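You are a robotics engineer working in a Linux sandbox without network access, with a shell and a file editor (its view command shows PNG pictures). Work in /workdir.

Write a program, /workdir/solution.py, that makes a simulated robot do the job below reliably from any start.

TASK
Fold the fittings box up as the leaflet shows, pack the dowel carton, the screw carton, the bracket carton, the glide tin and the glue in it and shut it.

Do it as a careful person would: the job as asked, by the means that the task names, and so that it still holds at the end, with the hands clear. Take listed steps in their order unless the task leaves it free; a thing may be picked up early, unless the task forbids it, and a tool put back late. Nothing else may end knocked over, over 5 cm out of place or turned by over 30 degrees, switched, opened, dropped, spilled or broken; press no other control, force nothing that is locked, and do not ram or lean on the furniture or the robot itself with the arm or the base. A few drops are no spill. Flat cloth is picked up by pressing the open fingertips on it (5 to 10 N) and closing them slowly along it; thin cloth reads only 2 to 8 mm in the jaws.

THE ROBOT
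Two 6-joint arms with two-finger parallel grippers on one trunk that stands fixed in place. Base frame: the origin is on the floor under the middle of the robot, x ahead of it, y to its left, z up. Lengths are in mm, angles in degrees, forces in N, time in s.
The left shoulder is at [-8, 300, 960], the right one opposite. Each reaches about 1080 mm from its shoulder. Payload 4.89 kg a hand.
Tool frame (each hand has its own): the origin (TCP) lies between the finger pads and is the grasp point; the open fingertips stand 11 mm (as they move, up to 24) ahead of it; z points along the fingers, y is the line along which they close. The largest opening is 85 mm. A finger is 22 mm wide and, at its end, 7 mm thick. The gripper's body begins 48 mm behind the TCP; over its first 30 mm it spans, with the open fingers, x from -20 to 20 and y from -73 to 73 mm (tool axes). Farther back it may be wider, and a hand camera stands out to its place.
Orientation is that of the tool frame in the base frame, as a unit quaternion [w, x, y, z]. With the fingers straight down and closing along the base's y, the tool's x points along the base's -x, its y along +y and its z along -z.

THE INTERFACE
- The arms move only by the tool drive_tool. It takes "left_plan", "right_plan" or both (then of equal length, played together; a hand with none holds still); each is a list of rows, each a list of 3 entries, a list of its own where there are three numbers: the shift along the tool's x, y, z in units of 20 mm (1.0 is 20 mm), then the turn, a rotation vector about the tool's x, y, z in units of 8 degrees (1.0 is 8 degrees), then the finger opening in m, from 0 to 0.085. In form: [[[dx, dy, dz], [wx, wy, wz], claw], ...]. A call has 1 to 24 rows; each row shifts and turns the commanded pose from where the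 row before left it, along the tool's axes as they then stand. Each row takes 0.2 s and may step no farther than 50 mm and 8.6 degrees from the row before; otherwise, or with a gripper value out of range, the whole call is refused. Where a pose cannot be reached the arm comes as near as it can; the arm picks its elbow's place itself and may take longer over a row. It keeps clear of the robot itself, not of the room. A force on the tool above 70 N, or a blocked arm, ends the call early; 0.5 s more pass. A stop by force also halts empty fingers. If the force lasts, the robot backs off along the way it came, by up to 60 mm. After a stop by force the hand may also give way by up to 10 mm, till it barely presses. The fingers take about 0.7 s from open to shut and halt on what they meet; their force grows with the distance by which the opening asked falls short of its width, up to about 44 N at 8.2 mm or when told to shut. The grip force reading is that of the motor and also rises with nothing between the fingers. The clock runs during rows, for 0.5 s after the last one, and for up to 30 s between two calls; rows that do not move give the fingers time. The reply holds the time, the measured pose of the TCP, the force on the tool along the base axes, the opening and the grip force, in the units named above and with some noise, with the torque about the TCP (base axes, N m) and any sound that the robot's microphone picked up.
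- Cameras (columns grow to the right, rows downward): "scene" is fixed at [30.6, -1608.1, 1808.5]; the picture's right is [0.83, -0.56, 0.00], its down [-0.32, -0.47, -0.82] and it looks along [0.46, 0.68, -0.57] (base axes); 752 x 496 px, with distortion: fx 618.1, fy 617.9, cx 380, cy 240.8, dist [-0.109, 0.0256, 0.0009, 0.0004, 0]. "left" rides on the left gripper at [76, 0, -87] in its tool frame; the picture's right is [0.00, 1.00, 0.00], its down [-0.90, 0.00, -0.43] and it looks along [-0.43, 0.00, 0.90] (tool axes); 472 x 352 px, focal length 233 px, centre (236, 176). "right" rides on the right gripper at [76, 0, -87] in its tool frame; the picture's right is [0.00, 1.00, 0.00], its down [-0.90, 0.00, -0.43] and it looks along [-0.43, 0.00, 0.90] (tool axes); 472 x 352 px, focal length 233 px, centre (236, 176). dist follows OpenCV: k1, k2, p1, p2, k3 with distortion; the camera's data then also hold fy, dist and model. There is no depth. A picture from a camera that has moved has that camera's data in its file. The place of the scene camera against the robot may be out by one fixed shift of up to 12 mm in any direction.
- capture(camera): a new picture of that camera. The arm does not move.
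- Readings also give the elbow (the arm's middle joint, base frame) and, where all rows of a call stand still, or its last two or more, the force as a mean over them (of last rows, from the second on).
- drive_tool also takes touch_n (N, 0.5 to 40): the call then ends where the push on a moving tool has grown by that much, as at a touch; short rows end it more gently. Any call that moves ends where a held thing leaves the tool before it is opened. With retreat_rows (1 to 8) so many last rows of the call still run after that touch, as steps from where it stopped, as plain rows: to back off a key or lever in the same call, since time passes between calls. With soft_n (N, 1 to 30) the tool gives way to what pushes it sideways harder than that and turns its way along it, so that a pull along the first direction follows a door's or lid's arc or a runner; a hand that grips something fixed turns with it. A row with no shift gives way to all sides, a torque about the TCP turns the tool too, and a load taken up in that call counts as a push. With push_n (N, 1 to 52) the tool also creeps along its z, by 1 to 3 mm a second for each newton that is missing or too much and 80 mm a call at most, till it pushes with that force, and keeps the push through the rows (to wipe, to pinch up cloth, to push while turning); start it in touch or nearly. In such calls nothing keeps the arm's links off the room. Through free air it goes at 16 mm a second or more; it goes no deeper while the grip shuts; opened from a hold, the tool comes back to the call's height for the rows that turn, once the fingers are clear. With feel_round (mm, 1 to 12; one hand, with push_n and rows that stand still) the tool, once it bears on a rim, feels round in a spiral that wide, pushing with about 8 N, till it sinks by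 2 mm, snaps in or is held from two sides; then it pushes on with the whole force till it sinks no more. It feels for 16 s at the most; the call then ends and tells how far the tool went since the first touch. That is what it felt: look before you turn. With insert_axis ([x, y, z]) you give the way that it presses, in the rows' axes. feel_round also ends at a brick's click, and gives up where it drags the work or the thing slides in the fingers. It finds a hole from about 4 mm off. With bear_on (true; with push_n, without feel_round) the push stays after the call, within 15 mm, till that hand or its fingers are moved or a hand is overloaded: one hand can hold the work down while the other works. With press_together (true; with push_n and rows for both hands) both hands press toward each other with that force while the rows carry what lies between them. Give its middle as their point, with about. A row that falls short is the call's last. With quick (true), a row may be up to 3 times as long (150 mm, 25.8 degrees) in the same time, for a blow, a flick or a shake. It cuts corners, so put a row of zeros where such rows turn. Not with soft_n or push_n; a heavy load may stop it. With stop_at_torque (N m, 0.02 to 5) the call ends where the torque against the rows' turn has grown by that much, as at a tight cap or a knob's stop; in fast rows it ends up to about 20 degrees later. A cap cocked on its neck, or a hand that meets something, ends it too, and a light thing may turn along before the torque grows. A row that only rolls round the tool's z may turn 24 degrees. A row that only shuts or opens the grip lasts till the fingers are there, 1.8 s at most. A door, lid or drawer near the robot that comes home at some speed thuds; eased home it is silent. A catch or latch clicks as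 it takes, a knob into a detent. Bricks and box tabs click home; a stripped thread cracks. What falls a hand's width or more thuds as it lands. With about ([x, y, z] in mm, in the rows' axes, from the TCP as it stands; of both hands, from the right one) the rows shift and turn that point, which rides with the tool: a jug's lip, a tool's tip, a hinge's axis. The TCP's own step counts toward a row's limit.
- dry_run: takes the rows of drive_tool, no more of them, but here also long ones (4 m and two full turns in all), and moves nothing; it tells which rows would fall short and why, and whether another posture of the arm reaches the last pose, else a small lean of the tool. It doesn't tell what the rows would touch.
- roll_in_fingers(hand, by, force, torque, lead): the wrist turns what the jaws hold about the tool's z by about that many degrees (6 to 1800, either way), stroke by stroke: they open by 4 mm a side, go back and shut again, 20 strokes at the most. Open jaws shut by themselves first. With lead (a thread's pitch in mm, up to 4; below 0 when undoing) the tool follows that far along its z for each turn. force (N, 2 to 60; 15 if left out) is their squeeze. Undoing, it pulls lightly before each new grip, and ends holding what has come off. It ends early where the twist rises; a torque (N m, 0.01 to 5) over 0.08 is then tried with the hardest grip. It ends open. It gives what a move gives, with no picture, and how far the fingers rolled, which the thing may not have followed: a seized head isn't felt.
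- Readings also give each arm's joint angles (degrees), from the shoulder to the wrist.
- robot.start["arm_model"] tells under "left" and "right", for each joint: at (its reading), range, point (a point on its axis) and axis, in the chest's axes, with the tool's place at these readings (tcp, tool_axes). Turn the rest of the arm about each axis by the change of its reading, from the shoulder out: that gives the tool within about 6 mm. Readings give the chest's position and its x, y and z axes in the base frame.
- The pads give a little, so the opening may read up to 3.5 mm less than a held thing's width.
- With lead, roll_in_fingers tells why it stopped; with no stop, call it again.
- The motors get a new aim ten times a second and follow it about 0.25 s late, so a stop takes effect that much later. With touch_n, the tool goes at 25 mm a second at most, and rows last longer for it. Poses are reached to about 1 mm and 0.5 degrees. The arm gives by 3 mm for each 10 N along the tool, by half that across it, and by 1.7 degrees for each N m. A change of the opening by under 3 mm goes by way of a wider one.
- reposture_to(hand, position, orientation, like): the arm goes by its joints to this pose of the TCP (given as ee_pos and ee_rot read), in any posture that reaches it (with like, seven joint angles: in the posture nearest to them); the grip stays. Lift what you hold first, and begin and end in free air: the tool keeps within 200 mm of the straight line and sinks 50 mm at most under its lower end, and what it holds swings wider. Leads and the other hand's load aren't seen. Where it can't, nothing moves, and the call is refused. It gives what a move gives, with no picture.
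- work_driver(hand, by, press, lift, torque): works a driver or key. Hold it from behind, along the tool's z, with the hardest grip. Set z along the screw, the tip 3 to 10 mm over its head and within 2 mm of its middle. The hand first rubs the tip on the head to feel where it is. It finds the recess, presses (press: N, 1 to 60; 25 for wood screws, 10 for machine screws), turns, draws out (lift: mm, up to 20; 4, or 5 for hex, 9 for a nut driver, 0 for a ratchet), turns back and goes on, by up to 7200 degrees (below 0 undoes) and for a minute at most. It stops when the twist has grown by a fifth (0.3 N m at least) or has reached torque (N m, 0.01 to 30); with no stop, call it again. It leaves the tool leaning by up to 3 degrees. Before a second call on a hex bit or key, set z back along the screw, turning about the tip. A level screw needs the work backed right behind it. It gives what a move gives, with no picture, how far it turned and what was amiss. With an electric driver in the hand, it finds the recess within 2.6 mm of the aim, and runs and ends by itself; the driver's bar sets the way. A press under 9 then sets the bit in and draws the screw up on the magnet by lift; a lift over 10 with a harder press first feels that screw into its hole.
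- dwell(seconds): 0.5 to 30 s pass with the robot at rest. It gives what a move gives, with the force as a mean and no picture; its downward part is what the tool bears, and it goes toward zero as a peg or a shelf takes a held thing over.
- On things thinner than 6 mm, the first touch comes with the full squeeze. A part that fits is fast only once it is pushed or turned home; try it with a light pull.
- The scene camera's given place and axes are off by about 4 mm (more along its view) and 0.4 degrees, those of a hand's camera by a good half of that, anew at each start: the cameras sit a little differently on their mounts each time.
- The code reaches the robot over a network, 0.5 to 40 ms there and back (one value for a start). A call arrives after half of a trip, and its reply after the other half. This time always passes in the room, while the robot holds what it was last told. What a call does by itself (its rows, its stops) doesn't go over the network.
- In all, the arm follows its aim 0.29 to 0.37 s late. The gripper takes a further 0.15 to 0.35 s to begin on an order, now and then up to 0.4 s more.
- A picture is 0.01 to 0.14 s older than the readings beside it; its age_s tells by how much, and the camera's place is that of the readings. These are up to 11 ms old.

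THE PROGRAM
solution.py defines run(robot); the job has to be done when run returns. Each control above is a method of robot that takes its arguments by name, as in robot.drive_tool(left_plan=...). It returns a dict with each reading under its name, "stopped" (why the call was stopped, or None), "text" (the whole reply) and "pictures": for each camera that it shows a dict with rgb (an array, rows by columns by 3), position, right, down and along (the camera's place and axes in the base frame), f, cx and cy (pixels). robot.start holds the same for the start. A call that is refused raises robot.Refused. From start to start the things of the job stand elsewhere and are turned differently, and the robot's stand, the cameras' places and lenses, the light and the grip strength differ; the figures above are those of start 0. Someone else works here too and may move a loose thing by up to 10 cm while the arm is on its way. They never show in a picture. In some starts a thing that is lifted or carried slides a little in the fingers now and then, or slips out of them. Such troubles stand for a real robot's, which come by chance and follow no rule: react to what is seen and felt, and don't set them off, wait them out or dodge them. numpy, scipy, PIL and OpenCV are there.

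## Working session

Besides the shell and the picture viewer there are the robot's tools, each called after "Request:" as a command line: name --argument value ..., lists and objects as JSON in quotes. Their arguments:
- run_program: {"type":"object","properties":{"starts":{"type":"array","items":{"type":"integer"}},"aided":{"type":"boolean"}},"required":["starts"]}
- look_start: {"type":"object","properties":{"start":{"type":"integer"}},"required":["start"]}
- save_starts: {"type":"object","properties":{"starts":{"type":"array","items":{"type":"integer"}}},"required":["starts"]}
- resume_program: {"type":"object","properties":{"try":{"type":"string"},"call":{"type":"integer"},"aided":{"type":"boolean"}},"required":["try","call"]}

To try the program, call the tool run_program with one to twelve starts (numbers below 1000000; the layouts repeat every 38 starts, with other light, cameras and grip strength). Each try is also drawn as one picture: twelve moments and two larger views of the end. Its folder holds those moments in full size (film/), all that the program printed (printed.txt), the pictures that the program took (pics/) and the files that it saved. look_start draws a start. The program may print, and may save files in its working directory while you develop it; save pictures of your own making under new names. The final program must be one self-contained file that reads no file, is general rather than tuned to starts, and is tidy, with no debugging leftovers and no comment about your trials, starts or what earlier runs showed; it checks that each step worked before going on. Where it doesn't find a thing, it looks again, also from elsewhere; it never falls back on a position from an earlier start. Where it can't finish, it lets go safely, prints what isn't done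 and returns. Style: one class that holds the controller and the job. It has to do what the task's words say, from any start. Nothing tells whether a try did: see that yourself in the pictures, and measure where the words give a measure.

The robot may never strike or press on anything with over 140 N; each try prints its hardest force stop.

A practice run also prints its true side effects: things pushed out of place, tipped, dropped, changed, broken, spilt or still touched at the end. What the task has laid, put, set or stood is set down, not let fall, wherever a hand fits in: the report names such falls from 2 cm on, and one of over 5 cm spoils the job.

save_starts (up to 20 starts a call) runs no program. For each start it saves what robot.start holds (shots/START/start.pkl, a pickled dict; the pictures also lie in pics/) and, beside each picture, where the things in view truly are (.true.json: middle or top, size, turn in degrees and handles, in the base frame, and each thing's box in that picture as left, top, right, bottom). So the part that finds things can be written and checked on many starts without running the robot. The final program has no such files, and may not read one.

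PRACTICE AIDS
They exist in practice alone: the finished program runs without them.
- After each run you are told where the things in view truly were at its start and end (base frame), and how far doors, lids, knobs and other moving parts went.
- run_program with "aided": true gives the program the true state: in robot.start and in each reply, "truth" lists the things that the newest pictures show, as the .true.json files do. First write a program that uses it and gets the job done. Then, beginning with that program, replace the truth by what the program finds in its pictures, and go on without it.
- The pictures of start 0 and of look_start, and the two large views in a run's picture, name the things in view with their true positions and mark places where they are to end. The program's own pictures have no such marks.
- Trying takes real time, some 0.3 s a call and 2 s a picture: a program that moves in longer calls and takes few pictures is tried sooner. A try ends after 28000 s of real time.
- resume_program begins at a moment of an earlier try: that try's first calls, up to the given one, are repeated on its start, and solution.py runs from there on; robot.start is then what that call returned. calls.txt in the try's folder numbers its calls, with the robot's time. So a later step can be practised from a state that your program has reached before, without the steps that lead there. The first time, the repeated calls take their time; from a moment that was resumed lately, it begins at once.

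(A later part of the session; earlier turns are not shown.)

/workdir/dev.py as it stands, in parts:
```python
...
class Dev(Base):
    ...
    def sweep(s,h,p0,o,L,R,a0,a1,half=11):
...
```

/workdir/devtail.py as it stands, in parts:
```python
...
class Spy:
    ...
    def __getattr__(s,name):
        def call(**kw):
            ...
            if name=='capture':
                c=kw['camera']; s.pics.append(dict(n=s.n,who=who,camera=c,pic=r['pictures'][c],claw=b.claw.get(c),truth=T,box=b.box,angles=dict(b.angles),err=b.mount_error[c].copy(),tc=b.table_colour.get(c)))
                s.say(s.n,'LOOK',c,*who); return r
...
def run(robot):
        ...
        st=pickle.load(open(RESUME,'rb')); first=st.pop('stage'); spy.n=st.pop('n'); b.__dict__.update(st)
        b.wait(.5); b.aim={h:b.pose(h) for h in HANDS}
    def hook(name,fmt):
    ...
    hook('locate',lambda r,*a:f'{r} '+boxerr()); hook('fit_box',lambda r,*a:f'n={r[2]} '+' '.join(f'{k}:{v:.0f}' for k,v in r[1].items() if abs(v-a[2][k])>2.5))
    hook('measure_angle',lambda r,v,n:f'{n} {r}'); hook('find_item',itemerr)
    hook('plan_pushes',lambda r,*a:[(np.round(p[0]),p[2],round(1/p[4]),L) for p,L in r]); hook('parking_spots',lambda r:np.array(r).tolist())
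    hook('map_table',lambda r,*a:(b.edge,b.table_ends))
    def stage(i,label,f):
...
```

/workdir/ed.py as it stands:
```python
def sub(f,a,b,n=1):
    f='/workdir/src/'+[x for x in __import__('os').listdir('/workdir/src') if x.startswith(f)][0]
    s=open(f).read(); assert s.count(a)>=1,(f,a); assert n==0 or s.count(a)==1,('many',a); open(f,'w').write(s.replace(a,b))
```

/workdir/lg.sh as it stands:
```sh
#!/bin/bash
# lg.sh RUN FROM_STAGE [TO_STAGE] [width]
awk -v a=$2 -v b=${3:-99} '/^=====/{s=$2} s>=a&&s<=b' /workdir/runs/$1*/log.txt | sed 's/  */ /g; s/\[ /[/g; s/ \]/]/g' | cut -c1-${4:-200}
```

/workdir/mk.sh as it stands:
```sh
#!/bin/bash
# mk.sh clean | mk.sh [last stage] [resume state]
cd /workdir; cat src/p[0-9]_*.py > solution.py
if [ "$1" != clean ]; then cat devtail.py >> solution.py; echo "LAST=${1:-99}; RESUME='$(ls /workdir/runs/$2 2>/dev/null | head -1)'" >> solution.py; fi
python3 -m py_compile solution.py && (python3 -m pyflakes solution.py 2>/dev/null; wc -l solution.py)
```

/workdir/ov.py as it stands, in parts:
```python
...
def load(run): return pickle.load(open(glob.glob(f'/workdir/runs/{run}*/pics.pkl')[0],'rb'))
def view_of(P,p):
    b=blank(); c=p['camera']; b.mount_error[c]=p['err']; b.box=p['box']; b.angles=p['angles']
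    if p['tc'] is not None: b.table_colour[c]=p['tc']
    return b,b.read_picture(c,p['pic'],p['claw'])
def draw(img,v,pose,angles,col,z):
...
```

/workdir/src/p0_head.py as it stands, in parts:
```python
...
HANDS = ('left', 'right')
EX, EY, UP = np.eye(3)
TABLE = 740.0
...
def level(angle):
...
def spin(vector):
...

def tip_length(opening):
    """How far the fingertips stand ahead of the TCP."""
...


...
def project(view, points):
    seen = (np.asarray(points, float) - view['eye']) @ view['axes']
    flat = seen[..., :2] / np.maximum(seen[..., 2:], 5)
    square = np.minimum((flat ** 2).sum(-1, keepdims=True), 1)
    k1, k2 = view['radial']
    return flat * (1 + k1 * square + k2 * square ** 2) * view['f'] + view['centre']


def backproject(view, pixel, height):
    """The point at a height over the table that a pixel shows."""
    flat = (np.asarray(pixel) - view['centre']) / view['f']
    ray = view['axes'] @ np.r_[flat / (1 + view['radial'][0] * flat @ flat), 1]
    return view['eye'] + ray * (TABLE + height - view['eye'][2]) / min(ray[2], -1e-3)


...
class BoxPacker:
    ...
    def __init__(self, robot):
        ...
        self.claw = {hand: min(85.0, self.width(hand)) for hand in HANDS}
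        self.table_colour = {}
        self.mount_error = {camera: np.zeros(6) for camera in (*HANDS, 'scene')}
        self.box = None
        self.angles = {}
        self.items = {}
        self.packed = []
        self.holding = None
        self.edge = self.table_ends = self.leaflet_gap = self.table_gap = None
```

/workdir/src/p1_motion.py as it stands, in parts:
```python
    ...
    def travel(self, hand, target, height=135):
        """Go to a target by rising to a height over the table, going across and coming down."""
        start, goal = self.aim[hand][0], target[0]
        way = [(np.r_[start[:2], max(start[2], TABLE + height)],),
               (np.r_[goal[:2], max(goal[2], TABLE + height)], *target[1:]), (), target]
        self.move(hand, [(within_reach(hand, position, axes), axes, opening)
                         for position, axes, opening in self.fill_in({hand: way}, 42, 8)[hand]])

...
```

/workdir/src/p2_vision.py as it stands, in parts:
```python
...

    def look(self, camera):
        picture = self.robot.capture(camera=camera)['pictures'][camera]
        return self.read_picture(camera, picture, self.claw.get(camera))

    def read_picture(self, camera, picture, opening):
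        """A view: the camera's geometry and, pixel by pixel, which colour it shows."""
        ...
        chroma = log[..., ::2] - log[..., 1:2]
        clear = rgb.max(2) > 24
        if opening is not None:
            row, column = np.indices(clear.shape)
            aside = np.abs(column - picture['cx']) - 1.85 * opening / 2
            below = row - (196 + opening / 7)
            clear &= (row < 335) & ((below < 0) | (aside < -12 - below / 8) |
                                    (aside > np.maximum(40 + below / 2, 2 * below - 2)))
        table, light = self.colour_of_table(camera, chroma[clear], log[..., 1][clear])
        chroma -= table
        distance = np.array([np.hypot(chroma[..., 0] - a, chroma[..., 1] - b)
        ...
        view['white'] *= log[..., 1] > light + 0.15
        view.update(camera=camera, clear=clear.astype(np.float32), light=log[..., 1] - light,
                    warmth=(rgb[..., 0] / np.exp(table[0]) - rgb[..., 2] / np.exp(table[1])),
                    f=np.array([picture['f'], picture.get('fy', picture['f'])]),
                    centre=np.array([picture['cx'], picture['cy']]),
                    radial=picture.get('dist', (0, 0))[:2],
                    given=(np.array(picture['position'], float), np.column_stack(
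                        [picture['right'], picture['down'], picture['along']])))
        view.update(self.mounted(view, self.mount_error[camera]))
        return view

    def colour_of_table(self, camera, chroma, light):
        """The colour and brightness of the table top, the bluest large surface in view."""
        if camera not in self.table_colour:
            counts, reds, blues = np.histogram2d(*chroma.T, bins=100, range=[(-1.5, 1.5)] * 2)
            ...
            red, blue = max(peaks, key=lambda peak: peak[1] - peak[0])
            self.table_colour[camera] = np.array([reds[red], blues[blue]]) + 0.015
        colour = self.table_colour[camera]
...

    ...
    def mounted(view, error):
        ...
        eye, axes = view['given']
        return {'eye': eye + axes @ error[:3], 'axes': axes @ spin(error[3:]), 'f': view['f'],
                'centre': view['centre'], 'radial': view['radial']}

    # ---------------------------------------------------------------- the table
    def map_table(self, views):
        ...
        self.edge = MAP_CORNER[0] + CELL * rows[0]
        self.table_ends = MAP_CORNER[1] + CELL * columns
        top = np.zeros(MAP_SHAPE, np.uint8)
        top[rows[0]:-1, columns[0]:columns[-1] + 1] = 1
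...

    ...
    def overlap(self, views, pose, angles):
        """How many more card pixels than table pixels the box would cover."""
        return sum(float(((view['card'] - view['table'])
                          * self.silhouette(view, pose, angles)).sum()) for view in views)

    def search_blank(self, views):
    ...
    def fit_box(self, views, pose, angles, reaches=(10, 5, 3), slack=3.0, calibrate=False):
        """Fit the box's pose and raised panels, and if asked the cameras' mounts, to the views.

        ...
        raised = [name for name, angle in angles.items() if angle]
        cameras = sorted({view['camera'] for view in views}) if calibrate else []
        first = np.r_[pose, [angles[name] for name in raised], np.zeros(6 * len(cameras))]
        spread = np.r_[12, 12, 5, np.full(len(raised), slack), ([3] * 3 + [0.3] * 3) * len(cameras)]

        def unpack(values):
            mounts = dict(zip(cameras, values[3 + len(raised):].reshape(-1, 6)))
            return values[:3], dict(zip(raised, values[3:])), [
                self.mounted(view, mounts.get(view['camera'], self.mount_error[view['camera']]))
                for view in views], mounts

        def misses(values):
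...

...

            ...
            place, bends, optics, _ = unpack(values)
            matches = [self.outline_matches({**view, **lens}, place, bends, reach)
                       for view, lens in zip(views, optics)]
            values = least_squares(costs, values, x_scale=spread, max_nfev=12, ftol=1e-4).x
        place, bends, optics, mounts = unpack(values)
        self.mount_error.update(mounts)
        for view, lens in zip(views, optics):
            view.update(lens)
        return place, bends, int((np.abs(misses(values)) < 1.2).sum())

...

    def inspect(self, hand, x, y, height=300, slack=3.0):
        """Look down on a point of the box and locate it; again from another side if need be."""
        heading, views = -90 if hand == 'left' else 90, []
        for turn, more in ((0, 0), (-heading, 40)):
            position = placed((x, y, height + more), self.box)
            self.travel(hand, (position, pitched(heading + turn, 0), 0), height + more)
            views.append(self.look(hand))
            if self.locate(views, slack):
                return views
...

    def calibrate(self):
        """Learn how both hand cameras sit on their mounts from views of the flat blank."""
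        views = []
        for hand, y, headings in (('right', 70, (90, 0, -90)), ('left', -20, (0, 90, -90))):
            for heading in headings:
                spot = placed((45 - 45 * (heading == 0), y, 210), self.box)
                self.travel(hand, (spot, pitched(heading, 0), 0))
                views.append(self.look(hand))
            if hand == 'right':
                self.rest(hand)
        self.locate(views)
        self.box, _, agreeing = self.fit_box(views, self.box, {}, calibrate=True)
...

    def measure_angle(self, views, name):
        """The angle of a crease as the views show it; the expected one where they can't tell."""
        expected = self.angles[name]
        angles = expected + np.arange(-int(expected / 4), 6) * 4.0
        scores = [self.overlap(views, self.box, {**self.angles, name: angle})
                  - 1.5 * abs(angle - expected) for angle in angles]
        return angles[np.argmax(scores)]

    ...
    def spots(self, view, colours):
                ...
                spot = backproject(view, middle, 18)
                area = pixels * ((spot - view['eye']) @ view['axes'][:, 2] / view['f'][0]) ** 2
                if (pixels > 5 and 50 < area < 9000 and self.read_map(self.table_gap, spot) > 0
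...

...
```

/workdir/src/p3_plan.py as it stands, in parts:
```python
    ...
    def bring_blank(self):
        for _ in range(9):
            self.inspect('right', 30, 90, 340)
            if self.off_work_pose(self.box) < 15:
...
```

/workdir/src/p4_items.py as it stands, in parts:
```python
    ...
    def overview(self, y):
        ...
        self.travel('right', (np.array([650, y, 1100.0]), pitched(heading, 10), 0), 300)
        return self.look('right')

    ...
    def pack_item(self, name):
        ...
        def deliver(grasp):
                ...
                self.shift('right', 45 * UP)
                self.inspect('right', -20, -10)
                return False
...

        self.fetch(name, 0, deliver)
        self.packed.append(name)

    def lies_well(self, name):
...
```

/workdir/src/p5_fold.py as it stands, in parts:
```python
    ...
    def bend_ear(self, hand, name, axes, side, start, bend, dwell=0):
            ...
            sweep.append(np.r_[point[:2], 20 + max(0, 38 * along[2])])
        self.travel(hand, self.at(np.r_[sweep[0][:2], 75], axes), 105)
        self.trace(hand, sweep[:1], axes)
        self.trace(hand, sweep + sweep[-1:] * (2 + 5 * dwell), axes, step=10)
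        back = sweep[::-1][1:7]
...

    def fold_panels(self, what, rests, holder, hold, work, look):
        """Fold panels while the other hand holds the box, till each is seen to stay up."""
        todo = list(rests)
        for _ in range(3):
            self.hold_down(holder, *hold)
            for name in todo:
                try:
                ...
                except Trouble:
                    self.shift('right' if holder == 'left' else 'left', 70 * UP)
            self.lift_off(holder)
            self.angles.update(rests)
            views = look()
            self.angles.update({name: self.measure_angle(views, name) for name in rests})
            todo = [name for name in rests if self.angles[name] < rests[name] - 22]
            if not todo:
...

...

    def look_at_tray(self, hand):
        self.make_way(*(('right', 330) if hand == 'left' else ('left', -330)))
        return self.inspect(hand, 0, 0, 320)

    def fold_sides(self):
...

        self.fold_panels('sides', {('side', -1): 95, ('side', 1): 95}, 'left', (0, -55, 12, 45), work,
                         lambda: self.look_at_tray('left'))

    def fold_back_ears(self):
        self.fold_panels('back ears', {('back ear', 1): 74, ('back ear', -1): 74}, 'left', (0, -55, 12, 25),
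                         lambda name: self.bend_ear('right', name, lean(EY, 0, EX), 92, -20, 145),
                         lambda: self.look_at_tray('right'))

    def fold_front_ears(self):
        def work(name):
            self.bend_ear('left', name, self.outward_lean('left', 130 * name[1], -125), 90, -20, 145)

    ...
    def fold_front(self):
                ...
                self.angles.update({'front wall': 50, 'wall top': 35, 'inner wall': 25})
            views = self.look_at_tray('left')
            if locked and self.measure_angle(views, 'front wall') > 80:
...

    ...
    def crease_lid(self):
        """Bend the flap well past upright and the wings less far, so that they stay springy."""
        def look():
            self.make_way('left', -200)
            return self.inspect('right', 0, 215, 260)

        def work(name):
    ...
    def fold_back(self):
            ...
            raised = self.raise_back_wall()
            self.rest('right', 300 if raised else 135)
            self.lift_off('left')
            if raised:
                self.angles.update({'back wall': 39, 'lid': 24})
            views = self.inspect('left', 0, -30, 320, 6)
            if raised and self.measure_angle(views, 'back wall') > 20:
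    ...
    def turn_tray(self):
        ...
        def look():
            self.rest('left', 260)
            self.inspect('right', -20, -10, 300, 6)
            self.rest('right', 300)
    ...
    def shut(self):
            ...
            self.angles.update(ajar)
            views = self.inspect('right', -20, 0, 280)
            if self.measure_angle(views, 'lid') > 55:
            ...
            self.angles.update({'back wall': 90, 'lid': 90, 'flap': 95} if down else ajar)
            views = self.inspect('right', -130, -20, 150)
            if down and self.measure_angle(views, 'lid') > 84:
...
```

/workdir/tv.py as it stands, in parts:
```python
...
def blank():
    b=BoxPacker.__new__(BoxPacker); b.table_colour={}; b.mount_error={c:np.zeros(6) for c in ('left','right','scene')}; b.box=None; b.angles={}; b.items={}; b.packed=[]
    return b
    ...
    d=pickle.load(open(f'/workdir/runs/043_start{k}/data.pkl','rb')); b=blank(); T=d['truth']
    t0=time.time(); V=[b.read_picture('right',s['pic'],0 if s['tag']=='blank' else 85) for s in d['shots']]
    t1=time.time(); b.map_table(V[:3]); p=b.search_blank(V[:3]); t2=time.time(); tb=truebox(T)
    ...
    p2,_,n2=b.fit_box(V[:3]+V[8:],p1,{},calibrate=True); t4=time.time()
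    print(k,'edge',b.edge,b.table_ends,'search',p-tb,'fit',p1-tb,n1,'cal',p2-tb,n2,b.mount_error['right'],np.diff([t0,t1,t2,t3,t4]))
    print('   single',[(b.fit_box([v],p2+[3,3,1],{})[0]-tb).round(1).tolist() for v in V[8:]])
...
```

View /workdir/v/a.png

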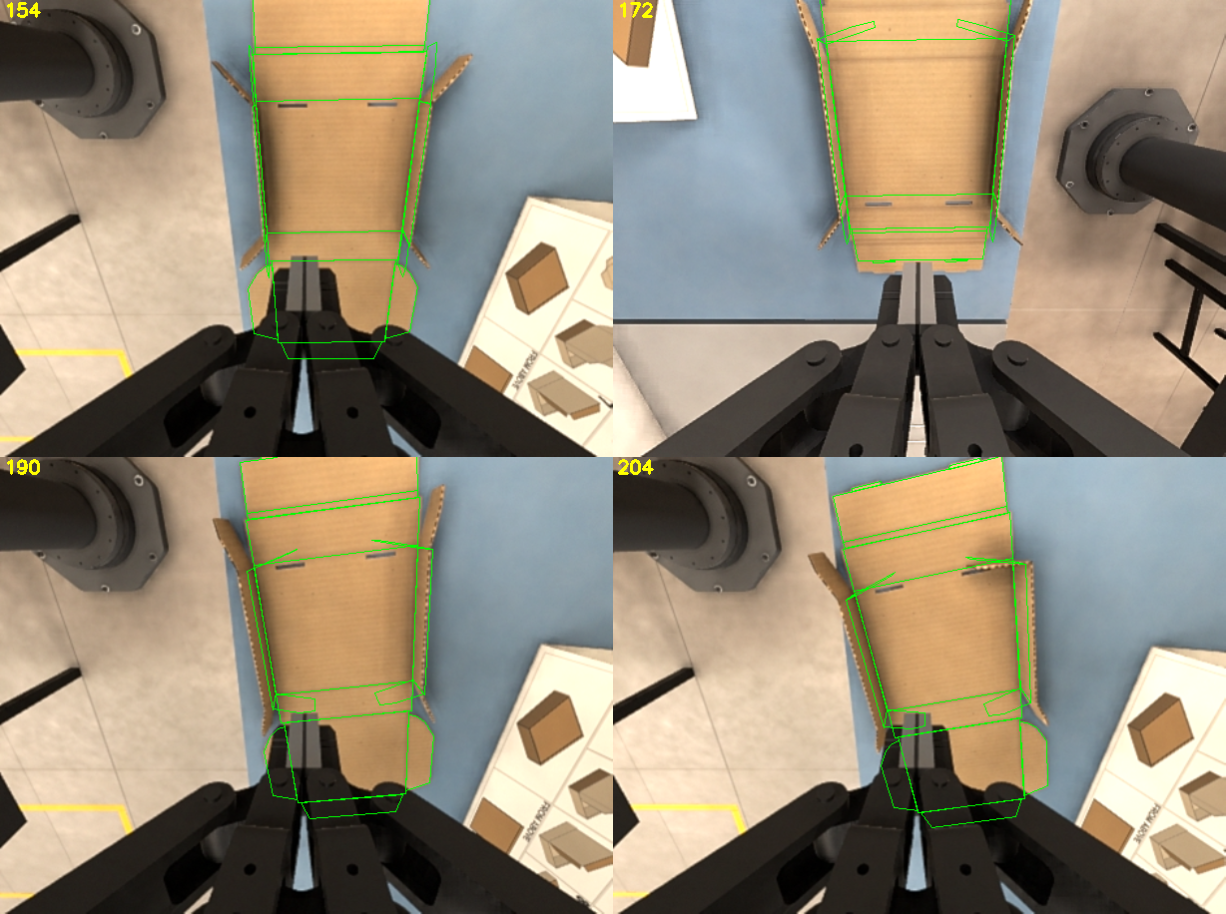

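```bash
cd /workdir && python3 - <<'E'
import pickle
for k in range(38):
    s=pickle.load(open(f'shots/{k}/start.pkl','rb')); p=s['pictures']['right']
    print(k,p['rgb'].shape,round(p['f']),p.get('dist'),p['cx'],end=' | ')
E
```

```text
0 (352, 472, 3) 233 None 236.0 | 1 (352, 472, 3) 233 None 236.0 | 2 (352, 472, 3) 233 None 236.0 | 3 (352, 472, 3) 233 None 236.0 | 4 (352, 472, 3) 233 None 236.0 | 5 (352, 472, 3) 233 None 236.0 | 6 (352, 472, 3) 233 None 236.0 | 7 (352, 472, 3) 233 None 236.0 | 8 (352, 472, 3) 233 None 236.0 | 9 (352, 472, 3) 233 None 236.0 | 10 (352, 472, 3) 233 None 236.0 | 11 (352, 472, 3) 233 None 236.0 | 12 (352, 472, 3) 233 None 236.0 | 13 (352, 472, 3) 233 None 236.0 | 14 (352, 472, 3) 233 None 236.0 | 15 (352, 472, 3) 233 None 236.0 | 16 (352, 472, 3) 233 None 236.0 | 17 (352, 472, 3) 233 None 236.0 | 18 (352, 472, 3) 233 None 236.0 | 19 (352, 472, 3) 233 None 236.0 | 20 (352, 472, 3) 233 None 236.0 | 21 (352, 472, 3) 233 None 236.0 | 22 (352, 472, 3) 233 None 236.0 | 23 (352, 472, 3) 233 None 236.0 | 24 (352, 472, 3) 233 None 236.0 | 25 (352, 472, 3) 233 None 236.0 | 26 (352, 472, 3) 233 None 236.0 | 27 (352, 472, 3) 233 None 236.0 | 28 (352, 472, 3) 233 None 236.0 | 29 (352, 472, 3) 233 None 236.0 | 30 (352, 472, 3) 233 None 236.0 | 31 (352, 472, 3) 233 None 236.0 | 32 (352, 472, 3) 233 None 236.0 | 33 (352, 472, 3) 233 None 236.0 | 34 (352, 472, 3) 233 None 236.0 | 35 (352, 472, 3) 233 None 236.0 | 36 (352, 472, 3) 233 None 236.0 | 37 (352, 472, 3) 233 None 236.0 | 
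```

```bash
cd /workdir && python3 - <<'E'
from ed import sub
sub('p0','''    flat = seen[..., :2] / np.maximum(seen[..., 2:], 5)
    square = np.minimum((flat ** 2).sum(-1, keepdims=True), 1)
    k1, k2 = view['radial']
    return flat * (1 + k1 * square + k2 * square ** 2) * view['f'] + view['centre']
''','''    return seen[..., :2] / np.maximum(seen[..., 2:], 5) * view['f'] + view['centre']
''')
sub('p0','''def backproject(view, pixel, height):
    """The point at a height over the table that a pixel shows."""
    flat = (np.asarray(pixel) - view['centre']) / view['f']
    ray = view['axes'] @ np.r_[flat / (1 + view['radial'][0] * flat @ flat), 1]
    return view['eye'] + ray * (TABLE + height - view['eye'][2]) / min(ray[2], -1e-3)
''','''def backproject(view, pixels, height):
    """The points at a height over the table that pixels show."""
    rays = (pixels - view['centre']) / view['f'] @ view['axes'].T[:2] + view['axes'][:, 2]
    return view['eye'] + rays * (TABLE + height - view['eye'][2]) / np.minimum(rays[..., 2:], -1e-3)
''')
sub('p0','''        self.table_colour = {}
        self.mount_error = {camera: np.zeros(6) for camera in (*HANDS, 'scene')}
''','''        self.table_colour = None
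        self.mount_error = np.zeros(6)
''')
sub('p0','''        self.packed = []
''','')
sub('p4','''        self.packed.append(name)
''','')
sub('p0','self.edge = self.table_ends = ','self.edge = ')
sub('p2','''        self.table_ends = MAP_CORNER[1] + CELL * columns
''','')
sub('p2','''    def look(self, camera):
        picture = self.robot.capture(camera=camera)['pictures'][camera]
        return self.read_picture(camera, picture, self.claw.get(camera))

    def read_picture(self, camera, picture, opening):''','''    def look(self):
        """A view from the camera on the right hand."""
        picture = self.robot.capture(camera='right')['pictures']['right']
        return self.read_picture(picture, self.claw['right'])

    def read_picture(self, picture, opening):''')
sub('p2','''        clear = rgb.max(2) > 24
        if opening is not None:
            row, column = np.indices(clear.shape)
            aside = np.abs(column - picture['cx']) - 1.85 * opening / 2
            below = row - (196 + opening / 7)
            clear &= (row < 335) & ((below < 0) | (aside < -12 - below / 8) |
                                    (aside > np.maximum(40 + below / 2, 2 * below - 2)))
        table, light = self.colour_of_table(camera, chroma[clear], log[..., 1][clear])
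''','''        row, column = np.indices(rgb.shape[:2])
        aside = np.abs(column - picture['cx']) - 1.85 * opening / 2
        below = row - (196 + opening / 7)
        fingers = ((below >= 0) & (aside >= -12 - below / 8)
                   & (aside <= np.maximum(40 + below / 2, 2 * below - 2)))
        clear = (rgb.max(2) > 24) & (row < 335) & ~fingers
        table, light = self.colour_of_table(chroma[clear], log[..., 1][clear])
''')
sub('p2','''        view.update(camera=camera, clear=clear.astype(np.float32), light=log[..., 1] - light,
                    warmth=(rgb[..., 0] / np.exp(table[0]) - rgb[..., 2] / np.exp(table[1])),
                    f=np.array([picture['f'], picture.get('fy', picture['f'])]),
                    centre=np.array([picture['cx'], picture['cy']]),
                    radial=picture.get('dist', (0, 0))[:2],
''','''        view.update(clear=clear.astype(np.float32), pixels=np.dstack([column, row]),
                    warmth=(rgb[..., 0] / np.exp(table[0]) - rgb[..., 2] / np.exp(table[1])),
                    f=picture['f'], centre=np.array([picture['cx'], picture['cy']]),
''')
sub('p2','self.mounted(view, self.mount_error[camera]))\n','self.mounted(view, self.mount_error))\n')
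sub('p2','''    def colour_of_table(self, camera, chroma, light):''','''    def colour_of_table(self, chroma, light):''')
sub('p2','if camera not in self.table_colour:','if self.table_colour is None:')
sub('p2','self.table_colour[camera]','self.table_colour',0)
sub('p2','''        return {'eye': eye + axes @ error[:3], 'axes': axes @ spin(error[3:]), 'f': view['f'],
                'centre': view['centre'], 'radial': view['radial']}
''','''        return {**view, 'eye': eye + axes @ error[:3], 'axes': axes @ spin(error[3:])}
''')
sub('p2','''        return sum(float(((view['card'] - view['table'])
                          * self.silhouette(view, pose, angles)).sum()) for view in views)
''','''        for view in views:
            if 'votes' not in view:
                over_table = self.read_map(self.table_gap, backproject(view, view['pixels'], 0)) > 12
                view['votes'] = (view['card'] - view['table']) * over_table
        return sum(float((view['votes'] * self.silhouette(view, pose, angles)).sum()) for view in views)
''')
sub('p2',"if asked the cameras' mounts","if asked the camera's mount")
sub('p2','''        cameras = sorted({view['camera'] for view in views}) if calibrate else []
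        first = np.r_[pose, [angles[name] for name in raised], np.zeros(6 * len(cameras))]
        spread = np.r_[12, 12, 5, np.full(len(raised), slack), ([3] * 3 + [0.3] * 3) * len(cameras)]

        def unpack(values):
            mounts = dict(zip(cameras, values[3 + len(raised):].reshape(-1, 6)))
            return values[:3], dict(zip(raised, values[3:])), [
                self.mounted(view, mounts.get(view['camera'], self.mount_error[view['camera']]))
                for view in views], mounts
''','''        first = np.r_[pose, [angles[name] for name in raised], np.zeros(6 * calibrate)]
        spread = np.r_[12, 12, 5, np.full(len(raised), slack), ([3] * 3 + [0.3] * 3) * calibrate]

        def unpack(values):
            mount = values[-6:] if calibrate else self.mount_error
            return (values[:3], dict(zip(raised, values[3:])),
                    [self.mounted(view, mount) for view in views], mount)
''')
sub('p2','''            matches = [self.outline_matches({**view, **lens}, place, bends, reach)
                       for view, lens in zip(views, optics)]
''','''            matches = [self.outline_matches(lens, place, bends, reach) for lens in optics]
''')
sub('p2','''        place, bends, optics, mounts = unpack(values)
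        self.mount_error.update(mounts)
        for view, lens in zip(views, optics):
            view.update(lens)
''','''        place, bends, _, self.mount_error = unpack(values)
''')
sub('p2','''    def inspect(self, hand, x, y, height=300, slack=3.0):
        """Look down on a point of the box and locate it; again from another side if need be."""
        heading, views = -90 if hand == 'left' else 90, []
        for turn, more in ((0, 0), (-heading, 40)):
            position = placed((x, y, height + more), self.box)
            self.travel(hand, (position, pitched(heading + turn, 0), 0), height + more)
            views.append(self.look(hand))
''','''    def inspect(self, x, y, height=300, heading=0, slack=3.0):
        """Look down on a point of the box and locate it; again from another side if need be."""
        views = []
        for turn, more in ((heading, 0), (90 - heading, 40)):
            position = placed((x, y, height + more), self.box) + 45 * level(turn)
            self.travel('right', (position, pitched(turn, 0), 0), height + more)
            views.append(self.look())
''')
sub('p2','''        """Learn how both hand cameras sit on their mounts from views of the flat blank."""
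        views = []
        for hand, y, headings in (('right', 70, (90, 0, -90)), ('left', -20, (0, 90, -90))):
            for heading in headings:
                spot = placed((45 - 45 * (heading == 0), y, 210), self.box)
                self.travel(hand, (spot, pitched(heading, 0), 0))
                views.append(self.look(hand))
            if hand == 'right':
                self.rest(hand)
''','''        """Learn how the camera sits on its mount from views of the flat blank."""
        views = []
        for x, y, height, heading in ((-40, 80, 260, 0), (20, 40, 200, 90), (-60, -60, 130, 0), (20, 90, 200, -90)):
            self.travel('right', (placed((x, y, height), self.box), pitched(heading, 0), 0))
            views.append(self.look())
''')
sub('p2',"- 1.5 * abs(angle - expected) for","- 0.8 * abs(angle - expected) for")
sub('p2',"/ view['f'][0]) ** 2","/ view['f']) ** 2")
sub('p3',"self.inspect('right', 30, 90, 340)","self.inspect(0, 80, 320)")
sub('p3',"self.look('right')","self.look()",0) if "self.look('right')" in open('src/p3_plan.py').read() else 0
sub('p4',"self.look('right')","self.look()",0)
sub('p4',"self.inspect('right', -20, -10)","self.inspect(-20, -10, 300, 90)")
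sub('p5','''    def look_at_tray(self, hand):
        self.make_way(*(('right', 330) if hand == 'left' else ('left', -330)))
        return self.inspect(hand, 0, 0, 320)
''','''    def look_at_tray(self, y=40):
        self.make_way('left', y - 380)
        return self.inspect(0, y, 280)
''')
sub('p5',''', work,
                         lambda: self.look_at_tray('left'))''',''', work,
                         self.look_at_tray)''')
sub('p5',"lambda: self.look_at_tray('right'))","self.look_at_tray)")
sub('p5',"lambda: self.look_at_tray('left'))","self.look_at_tray)")
sub('p5',"views = self.look_at_tray('left')","views = self.look_at_tray()")
sub('p5','''        def look():
            self.make_way('left', -200)
            return self.inspect('right', 0, 215, 260)
''','''        def look():
            return self.look_at_tray(140)
''')
sub('p5','''            views = self.inspect('left', 0, -30, 320, 6)''','''            self.make_way('left', -340)
            views = self.inspect(0, 40, 320, slack=6)''')
sub('p5','''            self.rest('right', 300 if raised else 135)
            self.lift_off('left')''','''            self.lift_off('left')''')
sub('p5',"self.inspect('right', -20, -10, 300, 6)","self.inspect(-20, -10, 300, 90, 6)",0)
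sub('p5',"self.inspect('right', -20, 0, 280)","self.inspect(-20, 0, 280, 90)")
sub('p5',"self.inspect('right', -130, -20, 150)","self.inspect(-130, -20, 150, 90)")
sub('p5','''        self.travel(hand, self.at(np.r_[sweep[0][:2], 75], axes), 105)
        self.trace(hand, sweep[:1], axes)
''','''        self.travel(hand, self.at(np.r_[sweep[0][:2], 62], axes), 105)
        if self.trace(hand, sweep[:1], axes, touch_n=5):
            raise Trouble('the fingers came down on the ear instead of beside it')
''')
sub('p5',"92, -20, 145)","92, -62, 150)")
sub('p5',"self.outward_lean('left', 130 * name[1], -125), 90, -20, 145)","self.outward_lean('left', 140 * name[1], -110), 90, -62, 150)")
sub('p5','''        self.fold_panels('sides', {('side', -1): 95,''','''        self.angles.update({(ear, s): -40 for ear in ('front ear', 'back ear') for s in (1, -1)})
        self.fold_panels('sides', {('side', -1): 95,''')
sub('p5','''            self.hold_down(holder, *hold)
''','''            self.make_way(*(('right', 330) if holder == 'left' else ('left', -340)))
            self.hold_down(holder, *hold)
''')
sub('p2','''        angles = expected + np.arange(-int(expected / 4), 6) * 4.0''','''        angles = np.arange(expected + 20, min(0, self.least_angle(name)) - 1, -4.0)''') if 0 else 0
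sub('p2','''    def measure_angle(self, views, name):''','''    def measure_angle(self, views, name, least=0):''')
sub('p2','''np.arange(-int(expected / 4), 6) * 4.0''','''np.arange(-int((expected - least) / 4), 6) * 4.0''')
sub('p5','''            self.angles.update(rests)
            views = look()
            self.angles.update({name: self.measure_angle(views, name) for name in rests})
''','''            self.angles.update(rests)
            views = look()
            self.angles.update({name: self.measure_angle(views, name, before[name]) for name in rests})
''')
sub('p5','''        todo = list(rests)
''','''        todo, before = list(rests), {name: self.angles.get(name, 0) for name in rests}
''')
s=open('devtail.py').read()
s=s.replace("err=b.mount_error[c].copy(),tc=b.table_colour.get(c)","err=b.mount_error.copy(),tc=b.table_colour").replace("lambda r,v,n:f'{n} {r}'","lambda r,v,n,*a:f'{n} {r}'").replace("(b.edge,b.table_ends)","b.edge")
s=s.replace("b.wait(.5);","b.mount_error,b.table_colour=[x['right'] if isinstance(x,dict) else x for x in (b.mount_error,b.table_colour)]\n        b.wait(.5);")
s=s.replace("box=b.box,angles","box=b.box,maps=(b.edge,b.table_gap,b.leaflet_gap),angles")
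open('devtail.py','w').write(s)
s=open('tv.py').read()
s=s.replace("b.table_colour={}; b.mount_error={c:np.zeros(6) for c in ('left','right','scene')}","b.table_colour=None; b.mount_error=np.zeros(6)").replace("read_picture('right',","read_picture(").replace(",b.table_ends","").replace("b.mount_error['right']","b.mount_error")
open('tv.py','w').write(s)
s=open('ov.py').read()
s=s.replace("b.mount_error[c]=p['err']","b.mount_error=p['err']; b.edge,b.table_gap,b.leaflet_gap=p['maps']").replace("b.table_colour[c]=","b.table_colour=").replace("read_picture(c,","read_picture(")
open('ov.py','w').write(s)
E
./mk.sh 99 '045*/state3.pkl'; python3 tv.py | grep edge | cut -c1-150; grep -n "inspect(" src/*.py
```

```text
1633 solution.py
0 edge 605.0 search [-4.3 -0.7  1. ] fit [ 0.6 -2.4 -0.2] 557 cal [-0.8  0.1 -0. ] 1036 [ 0.1 -2.  -4.6 -0.3  0.3 -0.1] [0.8 0.9 0.2 0.5]
2 edge 650.0 search [-0.3 -1.3 -1.3] fit [0.5 2.9 0.2] 515 cal [0.6 0.6 0.1] 790 [-0.3  0.1  2.8  0.1 -0.2  0.1] [0.7 0.9 0.2 0.5]
7 edge 600.0 search [-0.3  1.6 -1.8] fit [0.4 2.5 0.2] 490 cal [ 1.   0.3 -0. ] 848 [-0.  -0.7  1.4 -0.1 -0.2  0.1] [0.6 0.8 0.2 0.4]
25 edge 645.0 search [-1.  -3.7 -1. ] fit [-3.  -3.8 -0.1] 586 cal [-0.8  0.6 -0.1] 1025 [ 3.5  0.4  2.4 -0.1  0.1  0.2] [0.7 1.  0.2 0.5]
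29 edge 650.0 search [ 2.7 -1.  -0.9] fit [-1.6 -1.  -0. ] 664 cal [-0.7  0.   0. ] 1105 [ 0.8  0.3  2.8  0.1  0.  -0.1] [0.7 0.9 0.2 0.6]
34 edge 600.0 search [-4.8  2.1  0.9] fit [-2.2  1.   0.3] 570 cal [-0.7  0.7  0. ] 1019 [ 0.4  0.1 -2.7 -0.2 -0.1  0.2] [0.7 0.9 0.2 0.5]
src/p2_vision.py:209:    def inspect(self, x, y, height=300, heading=0, slack=3.0):
src/p3_plan.py:110:            self.inspect(0, 80, 320)
src/p4_items.py:262:                self.inspect(-20, -10, 300, 90)
src/p5_fold.py:109:        return self.inspect(0, y, 280)
src/p5_fold.py:267:            views = self.inspect(0, 40, 320, slack=6)
src/p5_fold.py:276:            self.inspect(-20, -10, 300, 90, 6)
src/p5_fold.py:335:            self.inspect(-20, -10, 300, 90, 6)
src/p5_fold.py:338:            views = self.inspect(-20, 0, 280, 90)
src/p5_fold.py:347:            views = self.inspect(-130, -20, 150, 90)
```

Request:
resume_program --try "045_start10" --call 90 --aided true

```text
start 10: the program ran to its end; ended at 611 s after 205 calls; force stops 1, the hardest at 70 N; side effects: none; picture: runs/048_start10/film.png
truly, at the start (base frame, mm): fittings box middle [769.0, -367.0, 741.0], turned 175.0 degrees; dowel carton middle [642.0, -113.0, 753.0], turned 96.0 degrees; fittings box inside top [769.0, -368.0, 743.0], turned 175.0 degrees; screw carton middle [662.0, -17.0, 752.0], turned 71.0 degrees; bracket carton middle [939.0, -176.0, 754.0], turned 30.0 degrees; glide tin middle [781.0, -107.0, 751.0], turned 172.0 degrees; glue middle [837.0, -16.0, 750.0], turned -42.0 degrees; fittings box right side middle [642.0, -356.0, 741.0], turned to 0.0 degrees (shut 90.0, open 0.0); fittings box right back ear middle [632.0, -471.0, 741.0], turned to 0.0 degrees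 (shut 90.0, open 0.0); fittings box right front ear middle [653.0, -238.0, 741.0], turned to -0.0 degrees (shut 90.0, open 0.0); fittings box right lid wing middle [632.0, -587.0, 741.0], turned to 0.0 degrees (shut 90.0, open 0.0); fittings box back wall middle [758.0, -483.0, 741.0], turned to -0.0 degrees (shut 90.0, open 0.0); fittings box front wall middle [779.0, -250.0, 741.0], turned to -0.0 degrees (shut 90.0, open 0.0); fittings box wall top middle [781.0, -222.0, 741.0], turned to -0.0 degrees (shut 90.0, open 0.0); fittings box inner wall middle [784.0, -194.0, 741.0], turned to -0.0 degrees (shut 90.0, open 0.0); fittings box lid middle [749.0, -594.0, 741.0], turned to 0.0 degrees (shut 90.0, open 0.0)
truly, at the end (base frame, mm): fittings box middle [754.0, -160.0, 741.0], turned 179.0 degrees; dowel carton middle [740.0, -875.0, 753.0], turned -33.0 degrees; fittings box inside top [754.0, -162.0, 743.0], turned 179.0 degrees; screw carton middle [646.0, -851.0, 752.0], turned -37.0 degrees; bracket carton middle [647.0, -947.0, 754.0], turned -41.0 degrees; glide tin middle [741.0, -964.0, 751.0], turned 105.0 degrees; glue middle [823.0, -843.0, 750.0], turned -29.0 degrees; fittings box lid flap middle [749.0, -495.0, 742.0], turned to 0.0 degrees (shut 90.0, open 0.0); fittings box right lid wing middle [634.0, -390.0, 742.0], turned to 0.0 degrees (shut 90.0, open 0.0); fittings box lid middle [750.0, -388.0, 742.0], turned to -0.2 degrees (shut 90.0, open 0.0); fittings box inner wall middle [756.0, -42.0, 804.0], turned to 9.3 degrees (shut 90.0, open 0.0); fittings box right front ear middle [629.0, -41.0, 742.0], turned to 0.7 degrees (shut 90.0, open 0.0); fittings box wall top middle [756.0, -32.0, 778.0], turned to 60.6 degrees (shut 90.0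, open 0.0); fittings box front wall middle [755.0, -50.0, 758.0], turned to 41.4 degrees (shut 90.0, open 0.0); fittings box left lid wing middle [867.0, -394.0, 742.0], turned to 0.1 degrees (shut 90.0, open 0.0); fittings box right back ear middle [625.0, -274.0, 742.0], turned to 1.3 degrees (shut 90.0, open 0.0)
truly, parts that move: fittings box right side turns from 90 (shut) to 0 (open) degrees: 0 at the start, 0 to 0.3 on the way, 0.3 at the end; fittings box right back ear turns from 90 (shut) to 0 (open) degrees: 0 at the start, 0 to 1.7 on the way, 1.3 at the end; fittings box right front ear turns from 90 (shut) to 0 (open) degrees: -0 at the start, -0 to 0.8 on the way, 0.7 at the end; fittings box right lid wing turns from 90 (shut) to 0 (open) degrees: 0 at the start, 0 to 0 on the way, 0 at the end; fittings box back wall turns from 90 (shut) to 0 (open) degrees: -0 at the start, -0 to 1.9 on the way, 0.2 at the end; fittings box front wall turns from 90 (shut) to 0 (open) degrees: -0 at the start, -0.1 to 102.7 on the way, 41.4 at the end; fittings box wall top turns from 90 (shut) to 0 (open) degrees: -0 at the start, -0 to 104 on the way, 60.6 at the end; fittings box inner wall turns from 90 (shut) to 0 (open) degrees: -0 at the start, -0 to 25 on the way, 9.3 at the end
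[3:91@184s] [4:99@199s] [5:128@260s] [6:147@306s] [7:166@353s] Stopped: the front wall would not lock.
Not done: raise and lock the front wall; crease the flap and the wings; raise the back wall; turn the box; pack the fittings; shut the box.
```

```bash
cd /workdir; ./lg.sh 048 3 4 170 | grep -v "hold_down" | sed 's/fold_front\///; s/fold_panels\///; s/work\///; s/raise_panel\///' | tail -32; python3 ov.py 048 128 147
```

```text
 = fit_box n=200 
 = locate True [755.7 -158.5 180.1] err[2.7 -0.5 -0.9]
 = fit_box n=430 
 mount [0.7 -0.5 5.9 -0. 0. 0.] [753.4 -157.5 180.5] err[0.4 0.5 -0.5]
===== 4 raise the sides call 99
100 203s make_way R[20.1 328.7 145.3] F[-1. 0.3 0.8] w0.0 | 753 -158 181 
107 218s raise_panel R[-167.7 -21.9 41.5] F[0.5 0.4 1.3] w0.0 | 753 -158 181 
108 220s skim R[-167.9 -21.6 6.2] F[0.3 -0.4 -0.8] w0.0 | 753 -158 181 
109 221s skim R[-168.5 -20.5 5.4] F[0.2 -0.7 0.2] w0.0 | 753 -158 181 
110 222s skim R[-169.1 -20.7 0.7] F[0.5 -1. 0.1] w0.0 | 753 -158 181 TOUCH
111 223s skim R[-168.3 -20.5 0.8] F[0.1 -0.4 0.5] w0.0 | 753 -158 181 
112 224s meet_edge R[-162.2 -20.6 1.5] F[0.7 0.5 0.] w0.0 | 753 -158 181 TOUCH
113 225s meet_edge R[-162.3 -20.5 2.6] F[-9.3 -1.8 -0.9] w0.0 | 753 -158 180 Ls2 
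114 226s meet_edge R[-161.9 -20.3 3.7] F[-13.3 -1.7 0.4] w0.0 | 753 -158 180 Ls3 
115 228s raise_panel R[-154.2 -20.2 28.2] F[-11.4 -0. 0.3] w0.0 | 753 -158 180 Ls33 
116 229s raise_panel R[-168.1 -20.1 14.5] F[-0.4 0.2 -0.3] w0.0 | 753 -158 180 Ls12 
117 230s raise_panel R[-167.4 24.9 4.1] F[0.8 0.5 0.3] w0.0 | 753 -158 180 Ls12 
118 232s meet_edge R[-161.5 24.4 4.7] F[-0.4 1. 0.6] w0.0 | 753 -158 180 Ls12 TOUCH
119 232s meet_edge R[-161.3 24.5 4.5] F[-6.2 -1.2 0.5] w0.0 | 753 -158 180 Ls12 
120 238s raise_panel R[-76. 24.4 23.4] F[-7.7 0.1 16.] w0.0 | 753 -158 180 Ls150 Lfe-39 Lbe-39 
121 246s raise_panel L[0.2 -55.3 4.1] F[3.3 -1. 45.2] w0.1 R[-73.4 24.4 18.3] F[-3.1 0.8 9.5] w0.0 | 753 -158 180 Ls159 Lfe-72 Lbe-72 
122 249s raise_panel R[-156.4 25.3 100.6] F[0.4 0.2 0.5] w0.0 | 753 -158 180 Ls94 Lfe-40 Lbe-40 
123 251s raise_panel R[15.8 3.1 101.5] F[1. 0.5 -0.1] w0.0 | 754 -160 180 Ls94 Lfe-40 Lbe-40 stopped in row 7 (left hand): the force on the tool passed its limit a
124 253s fold_sides/fold_panels R[15.5 2.7 171.8] F[-0.4 -0.4 -0.3] w0.0 | 755 -160 180 Ls94 Lfe-40 Lbe-40 
125 254s lift_off L[2.4 -60.9 103.] F[-2.4 -8.3 -24.] w0.1 | 755 -160 180 Ls94 Lfe-40 Lbe-40 
126 258s look_at_tray/make_way L[19. -335.9 157.8] F[0.8 -0.6 -0.5] w0.1 | 755 -160 180 Ls94 Lfe-40 Lbe-40 
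127 260s look_at_tray/inspect R[-45.1 41.2 256.4] F[0.1 0.6 -0.3] w0.0 | 755 -160 180 Ls94 Lfe-40 Lbe-40 
128 LOOK right look_at_tray inspect
 = fit_box n=188 
 = locate True [754.8 -159.4 180.2] err[-0.2 0.6 0.2]
 = measure_angle ('side', -1) 95.0
 = measure_angle ('side', 1) 99.0
```

View /workdir/v/a.png

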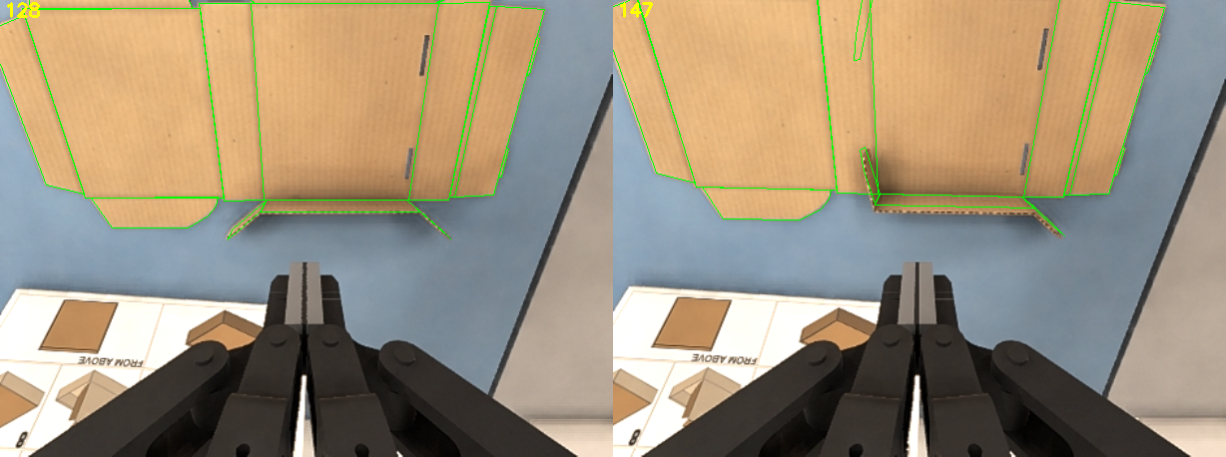

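```bash
cd /workdir && python3 - <<'E'
from ed import sub
sub('p2',"self.box) + 45 * level(turn)","self.box) - 10 * level(turn)")
sub('p5',"return self.inspect(0, y, 280)","return self.inspect(0, y, 300)")
sub('p1','''        """Go to a target by rising to a height over the table, going across and coming down."""
        start, goal = self.aim[hand][0], target[0]
        way = [(np.r_[start[:2], max(start[2], TABLE + height)],),
               (np.r_[goal[:2], max(goal[2], TABLE + height)], *target[1:]), (), target]
''','''        """Rise to a height over the table, go across, round the other hand, and come down."""
        start, goal = (np.r_[p[:2], max(p[2], TABLE + height)] for p in (self.aim[hand][0], target[0]))
        way = [(start,), (goal, *target[1:]), (), target]
        other = self.aim[other_hand(hand)][0][:2]
        gaps = np.linalg.norm(np.linspace(start, goal, 20)[:, :2] - other, axis=1)
        if gaps.min() < min(170, gaps[0] - 10, gaps[-1] - 10):
            way.insert(1, (np.r_[other + (0, 175 * np.sign(ARM_FOOT[hand][1])), goal[2]],))
''')
sub('p0','''def tip_length(opening):''','''def other_hand(hand):
    return HANDS[hand == 'left']


def tip_length(opening):''')
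sub('p5',"self.shift('right' if holder == 'left' else 'left', 70 * UP)","self.shift(other_hand(holder), 70 * UP)")
E
./mk.sh 99 '048*/state4.pkl'
```

```text
1640 solution.py
```

Request:
resume_program --try "048_start10" --call 99 --aided true

```text
start 10: the program ran to its end; ended at 670 s after 231 calls; force stops 0; side effects: kit box is still touched; picture: runs/049_start10/film.png
truly, at the start (base frame, mm): fittings box middle [769.0, -367.0, 741.0], turned 175.0 degrees; dowel carton middle [642.0, -113.0, 753.0], turned 96.0 degrees; fittings box inside top [769.0, -368.0, 743.0], turned 175.0 degrees; screw carton middle [662.0, -17.0, 752.0], turned 71.0 degrees; bracket carton middle [939.0, -176.0, 754.0], turned 30.0 degrees; glide tin middle [781.0, -107.0, 751.0], turned 172.0 degrees; glue middle [837.0, -16.0, 750.0], turned -42.0 degrees; fittings box right side middle [642.0, -356.0, 741.0], turned to 0.0 degrees (shut 90.0, open 0.0); fittings box right back ear middle [632.0, -471.0, 741.0], turned to 0.0 degrees (shut 90.0, open 0.0); fittings box right front ear middle [653.0, -238.0, 741.0], turned to -0.0 degrees (shut 90.0, open 0.0); fittings box right lid wing middle [632.0, -587.0, 741.0], turned to 0.0 degrees (shut 90.0, open 0.0); fittings box back wall middle [758.0, -483.0, 741.0], turned to -0.0 degrees (shut 90.0, open 0.0); fittings box front wall middle [779.0, -250.0, 741.0], turned to -0.0 degrees (shut 90.0, open 0.0); fittings box wall top middle [781.0, -222.0, 741.0], turned to -0.0 degrees (shut 90.0, open 0.0); fittings box inner wall middle [784.0, -194.0, 741.0], turned to -0.0 degrees (shut 90.0, open 0.0); fittings box lid middle [749.0, -594.0, 741.0], turned to 0.0 degrees (shut 90.0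, open 0.0)
truly, at the end (base frame, mm): fittings box middle [739.0, -64.0, 741.0], turned 174.0 degrees; dowel carton middle [740.0, -875.0, 753.0], turned -33.0 degrees; fittings box inside top [739.0, -66.0, 743.0], turned 174.0 degrees; screw carton middle [646.0, -851.0, 752.0], turned -37.0 degrees; bracket carton middle [647.0, -947.0, 754.0], turned -41.0 degrees; glide tin middle [741.0, -964.0, 751.0], turned 105.0 degrees; glue middle [823.0, -843.0, 750.0], turned -29.0 degrees; fittings box inner wall middle [748.0, 20.0, 768.0], turned to 98.4 degrees (shut 90.0, open 0.0); fittings box front wall middle [748.0, 27.0, 767.0], turned to 89.5 degrees (shut 90.0, open 0.0); fittings box wall top middle [748.0, 24.0, 792.0], turned to 80.6 degrees (shut 90.0, open 0.0); fittings box left side middle [840.0, -75.0, 767.0], turned to 90.2 degrees (shut 90.0, open 0.0); fittings box right front ear middle [676.0, 31.0, 767.0], turned to 89.7 degrees (shut 90.0, open 0.0); fittings box right side middle [637.0, -54.0, 767.0], turned to 88.7 degrees (shut 90.0, open 0.0); fittings box back wall middle [727.0, -180.0, 741.0], turned to -0.0 degrees (shut 90.0, open 0.0); fittings box left back ear middle [846.0, -186.0, 767.0], turned to -38.3 degrees (shut 90.0, open 0.0); fittings box right back ear middle [628.0, -170.0, 767.0], turned to 4.6 degrees (shut 90.0, open 0.0)
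truly, parts that move: fittings box right side turns from 90 (shut) to 0 (open) degrees: 0 at the start, 0 to 160.4 on the way, 88.7 at the end; fittings box right back ear turns from 90 (shut) to 0 (open) degrees: 0 at the start, -76.8 to 24.1 on the way, 4.6 at the end; fittings box right front ear turns from 90 (shut) to 0 (open) degrees: -0 at the start, -76.8 to 140 on the way, 89.7 at the end; fittings box right lid wing turns from 90 (shut) to 0 (open) degrees: 0 at the start, 0 to 112.4 on the way, 56.9 at the end; fittings box back wall turns from 90 (shut) to 0 (open) degrees: -0 at the start, -2.3 to 1.7 on the way, -0 at the end; fittings box front wall turns from 90 (shut) to 0 (open) degrees: -0 at the start, -0.1 to 90.5 on the way, 89.5 at the end; fittings box wall top turns from 90 (shut) to 0 (open) degrees: -0 at the start, -0 to 98.3 on the way, 80.6 at the end; fittings box inner wall turns from 90 (shut) to 0 (open) degrees: -0 at the start, -1.4 to 109 on the way, 98.4 at the end
[4:100@200s] [5:146@294s] [6:165@342s] [7:184@390s] [8:223@464s] [9:309@612s] Stopped: a pose was out of reach.
Not done: raise the back wall; turn the box; pack the fittings; shut the box.
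The left hand could not be taken away: a pose was out of reach.
```

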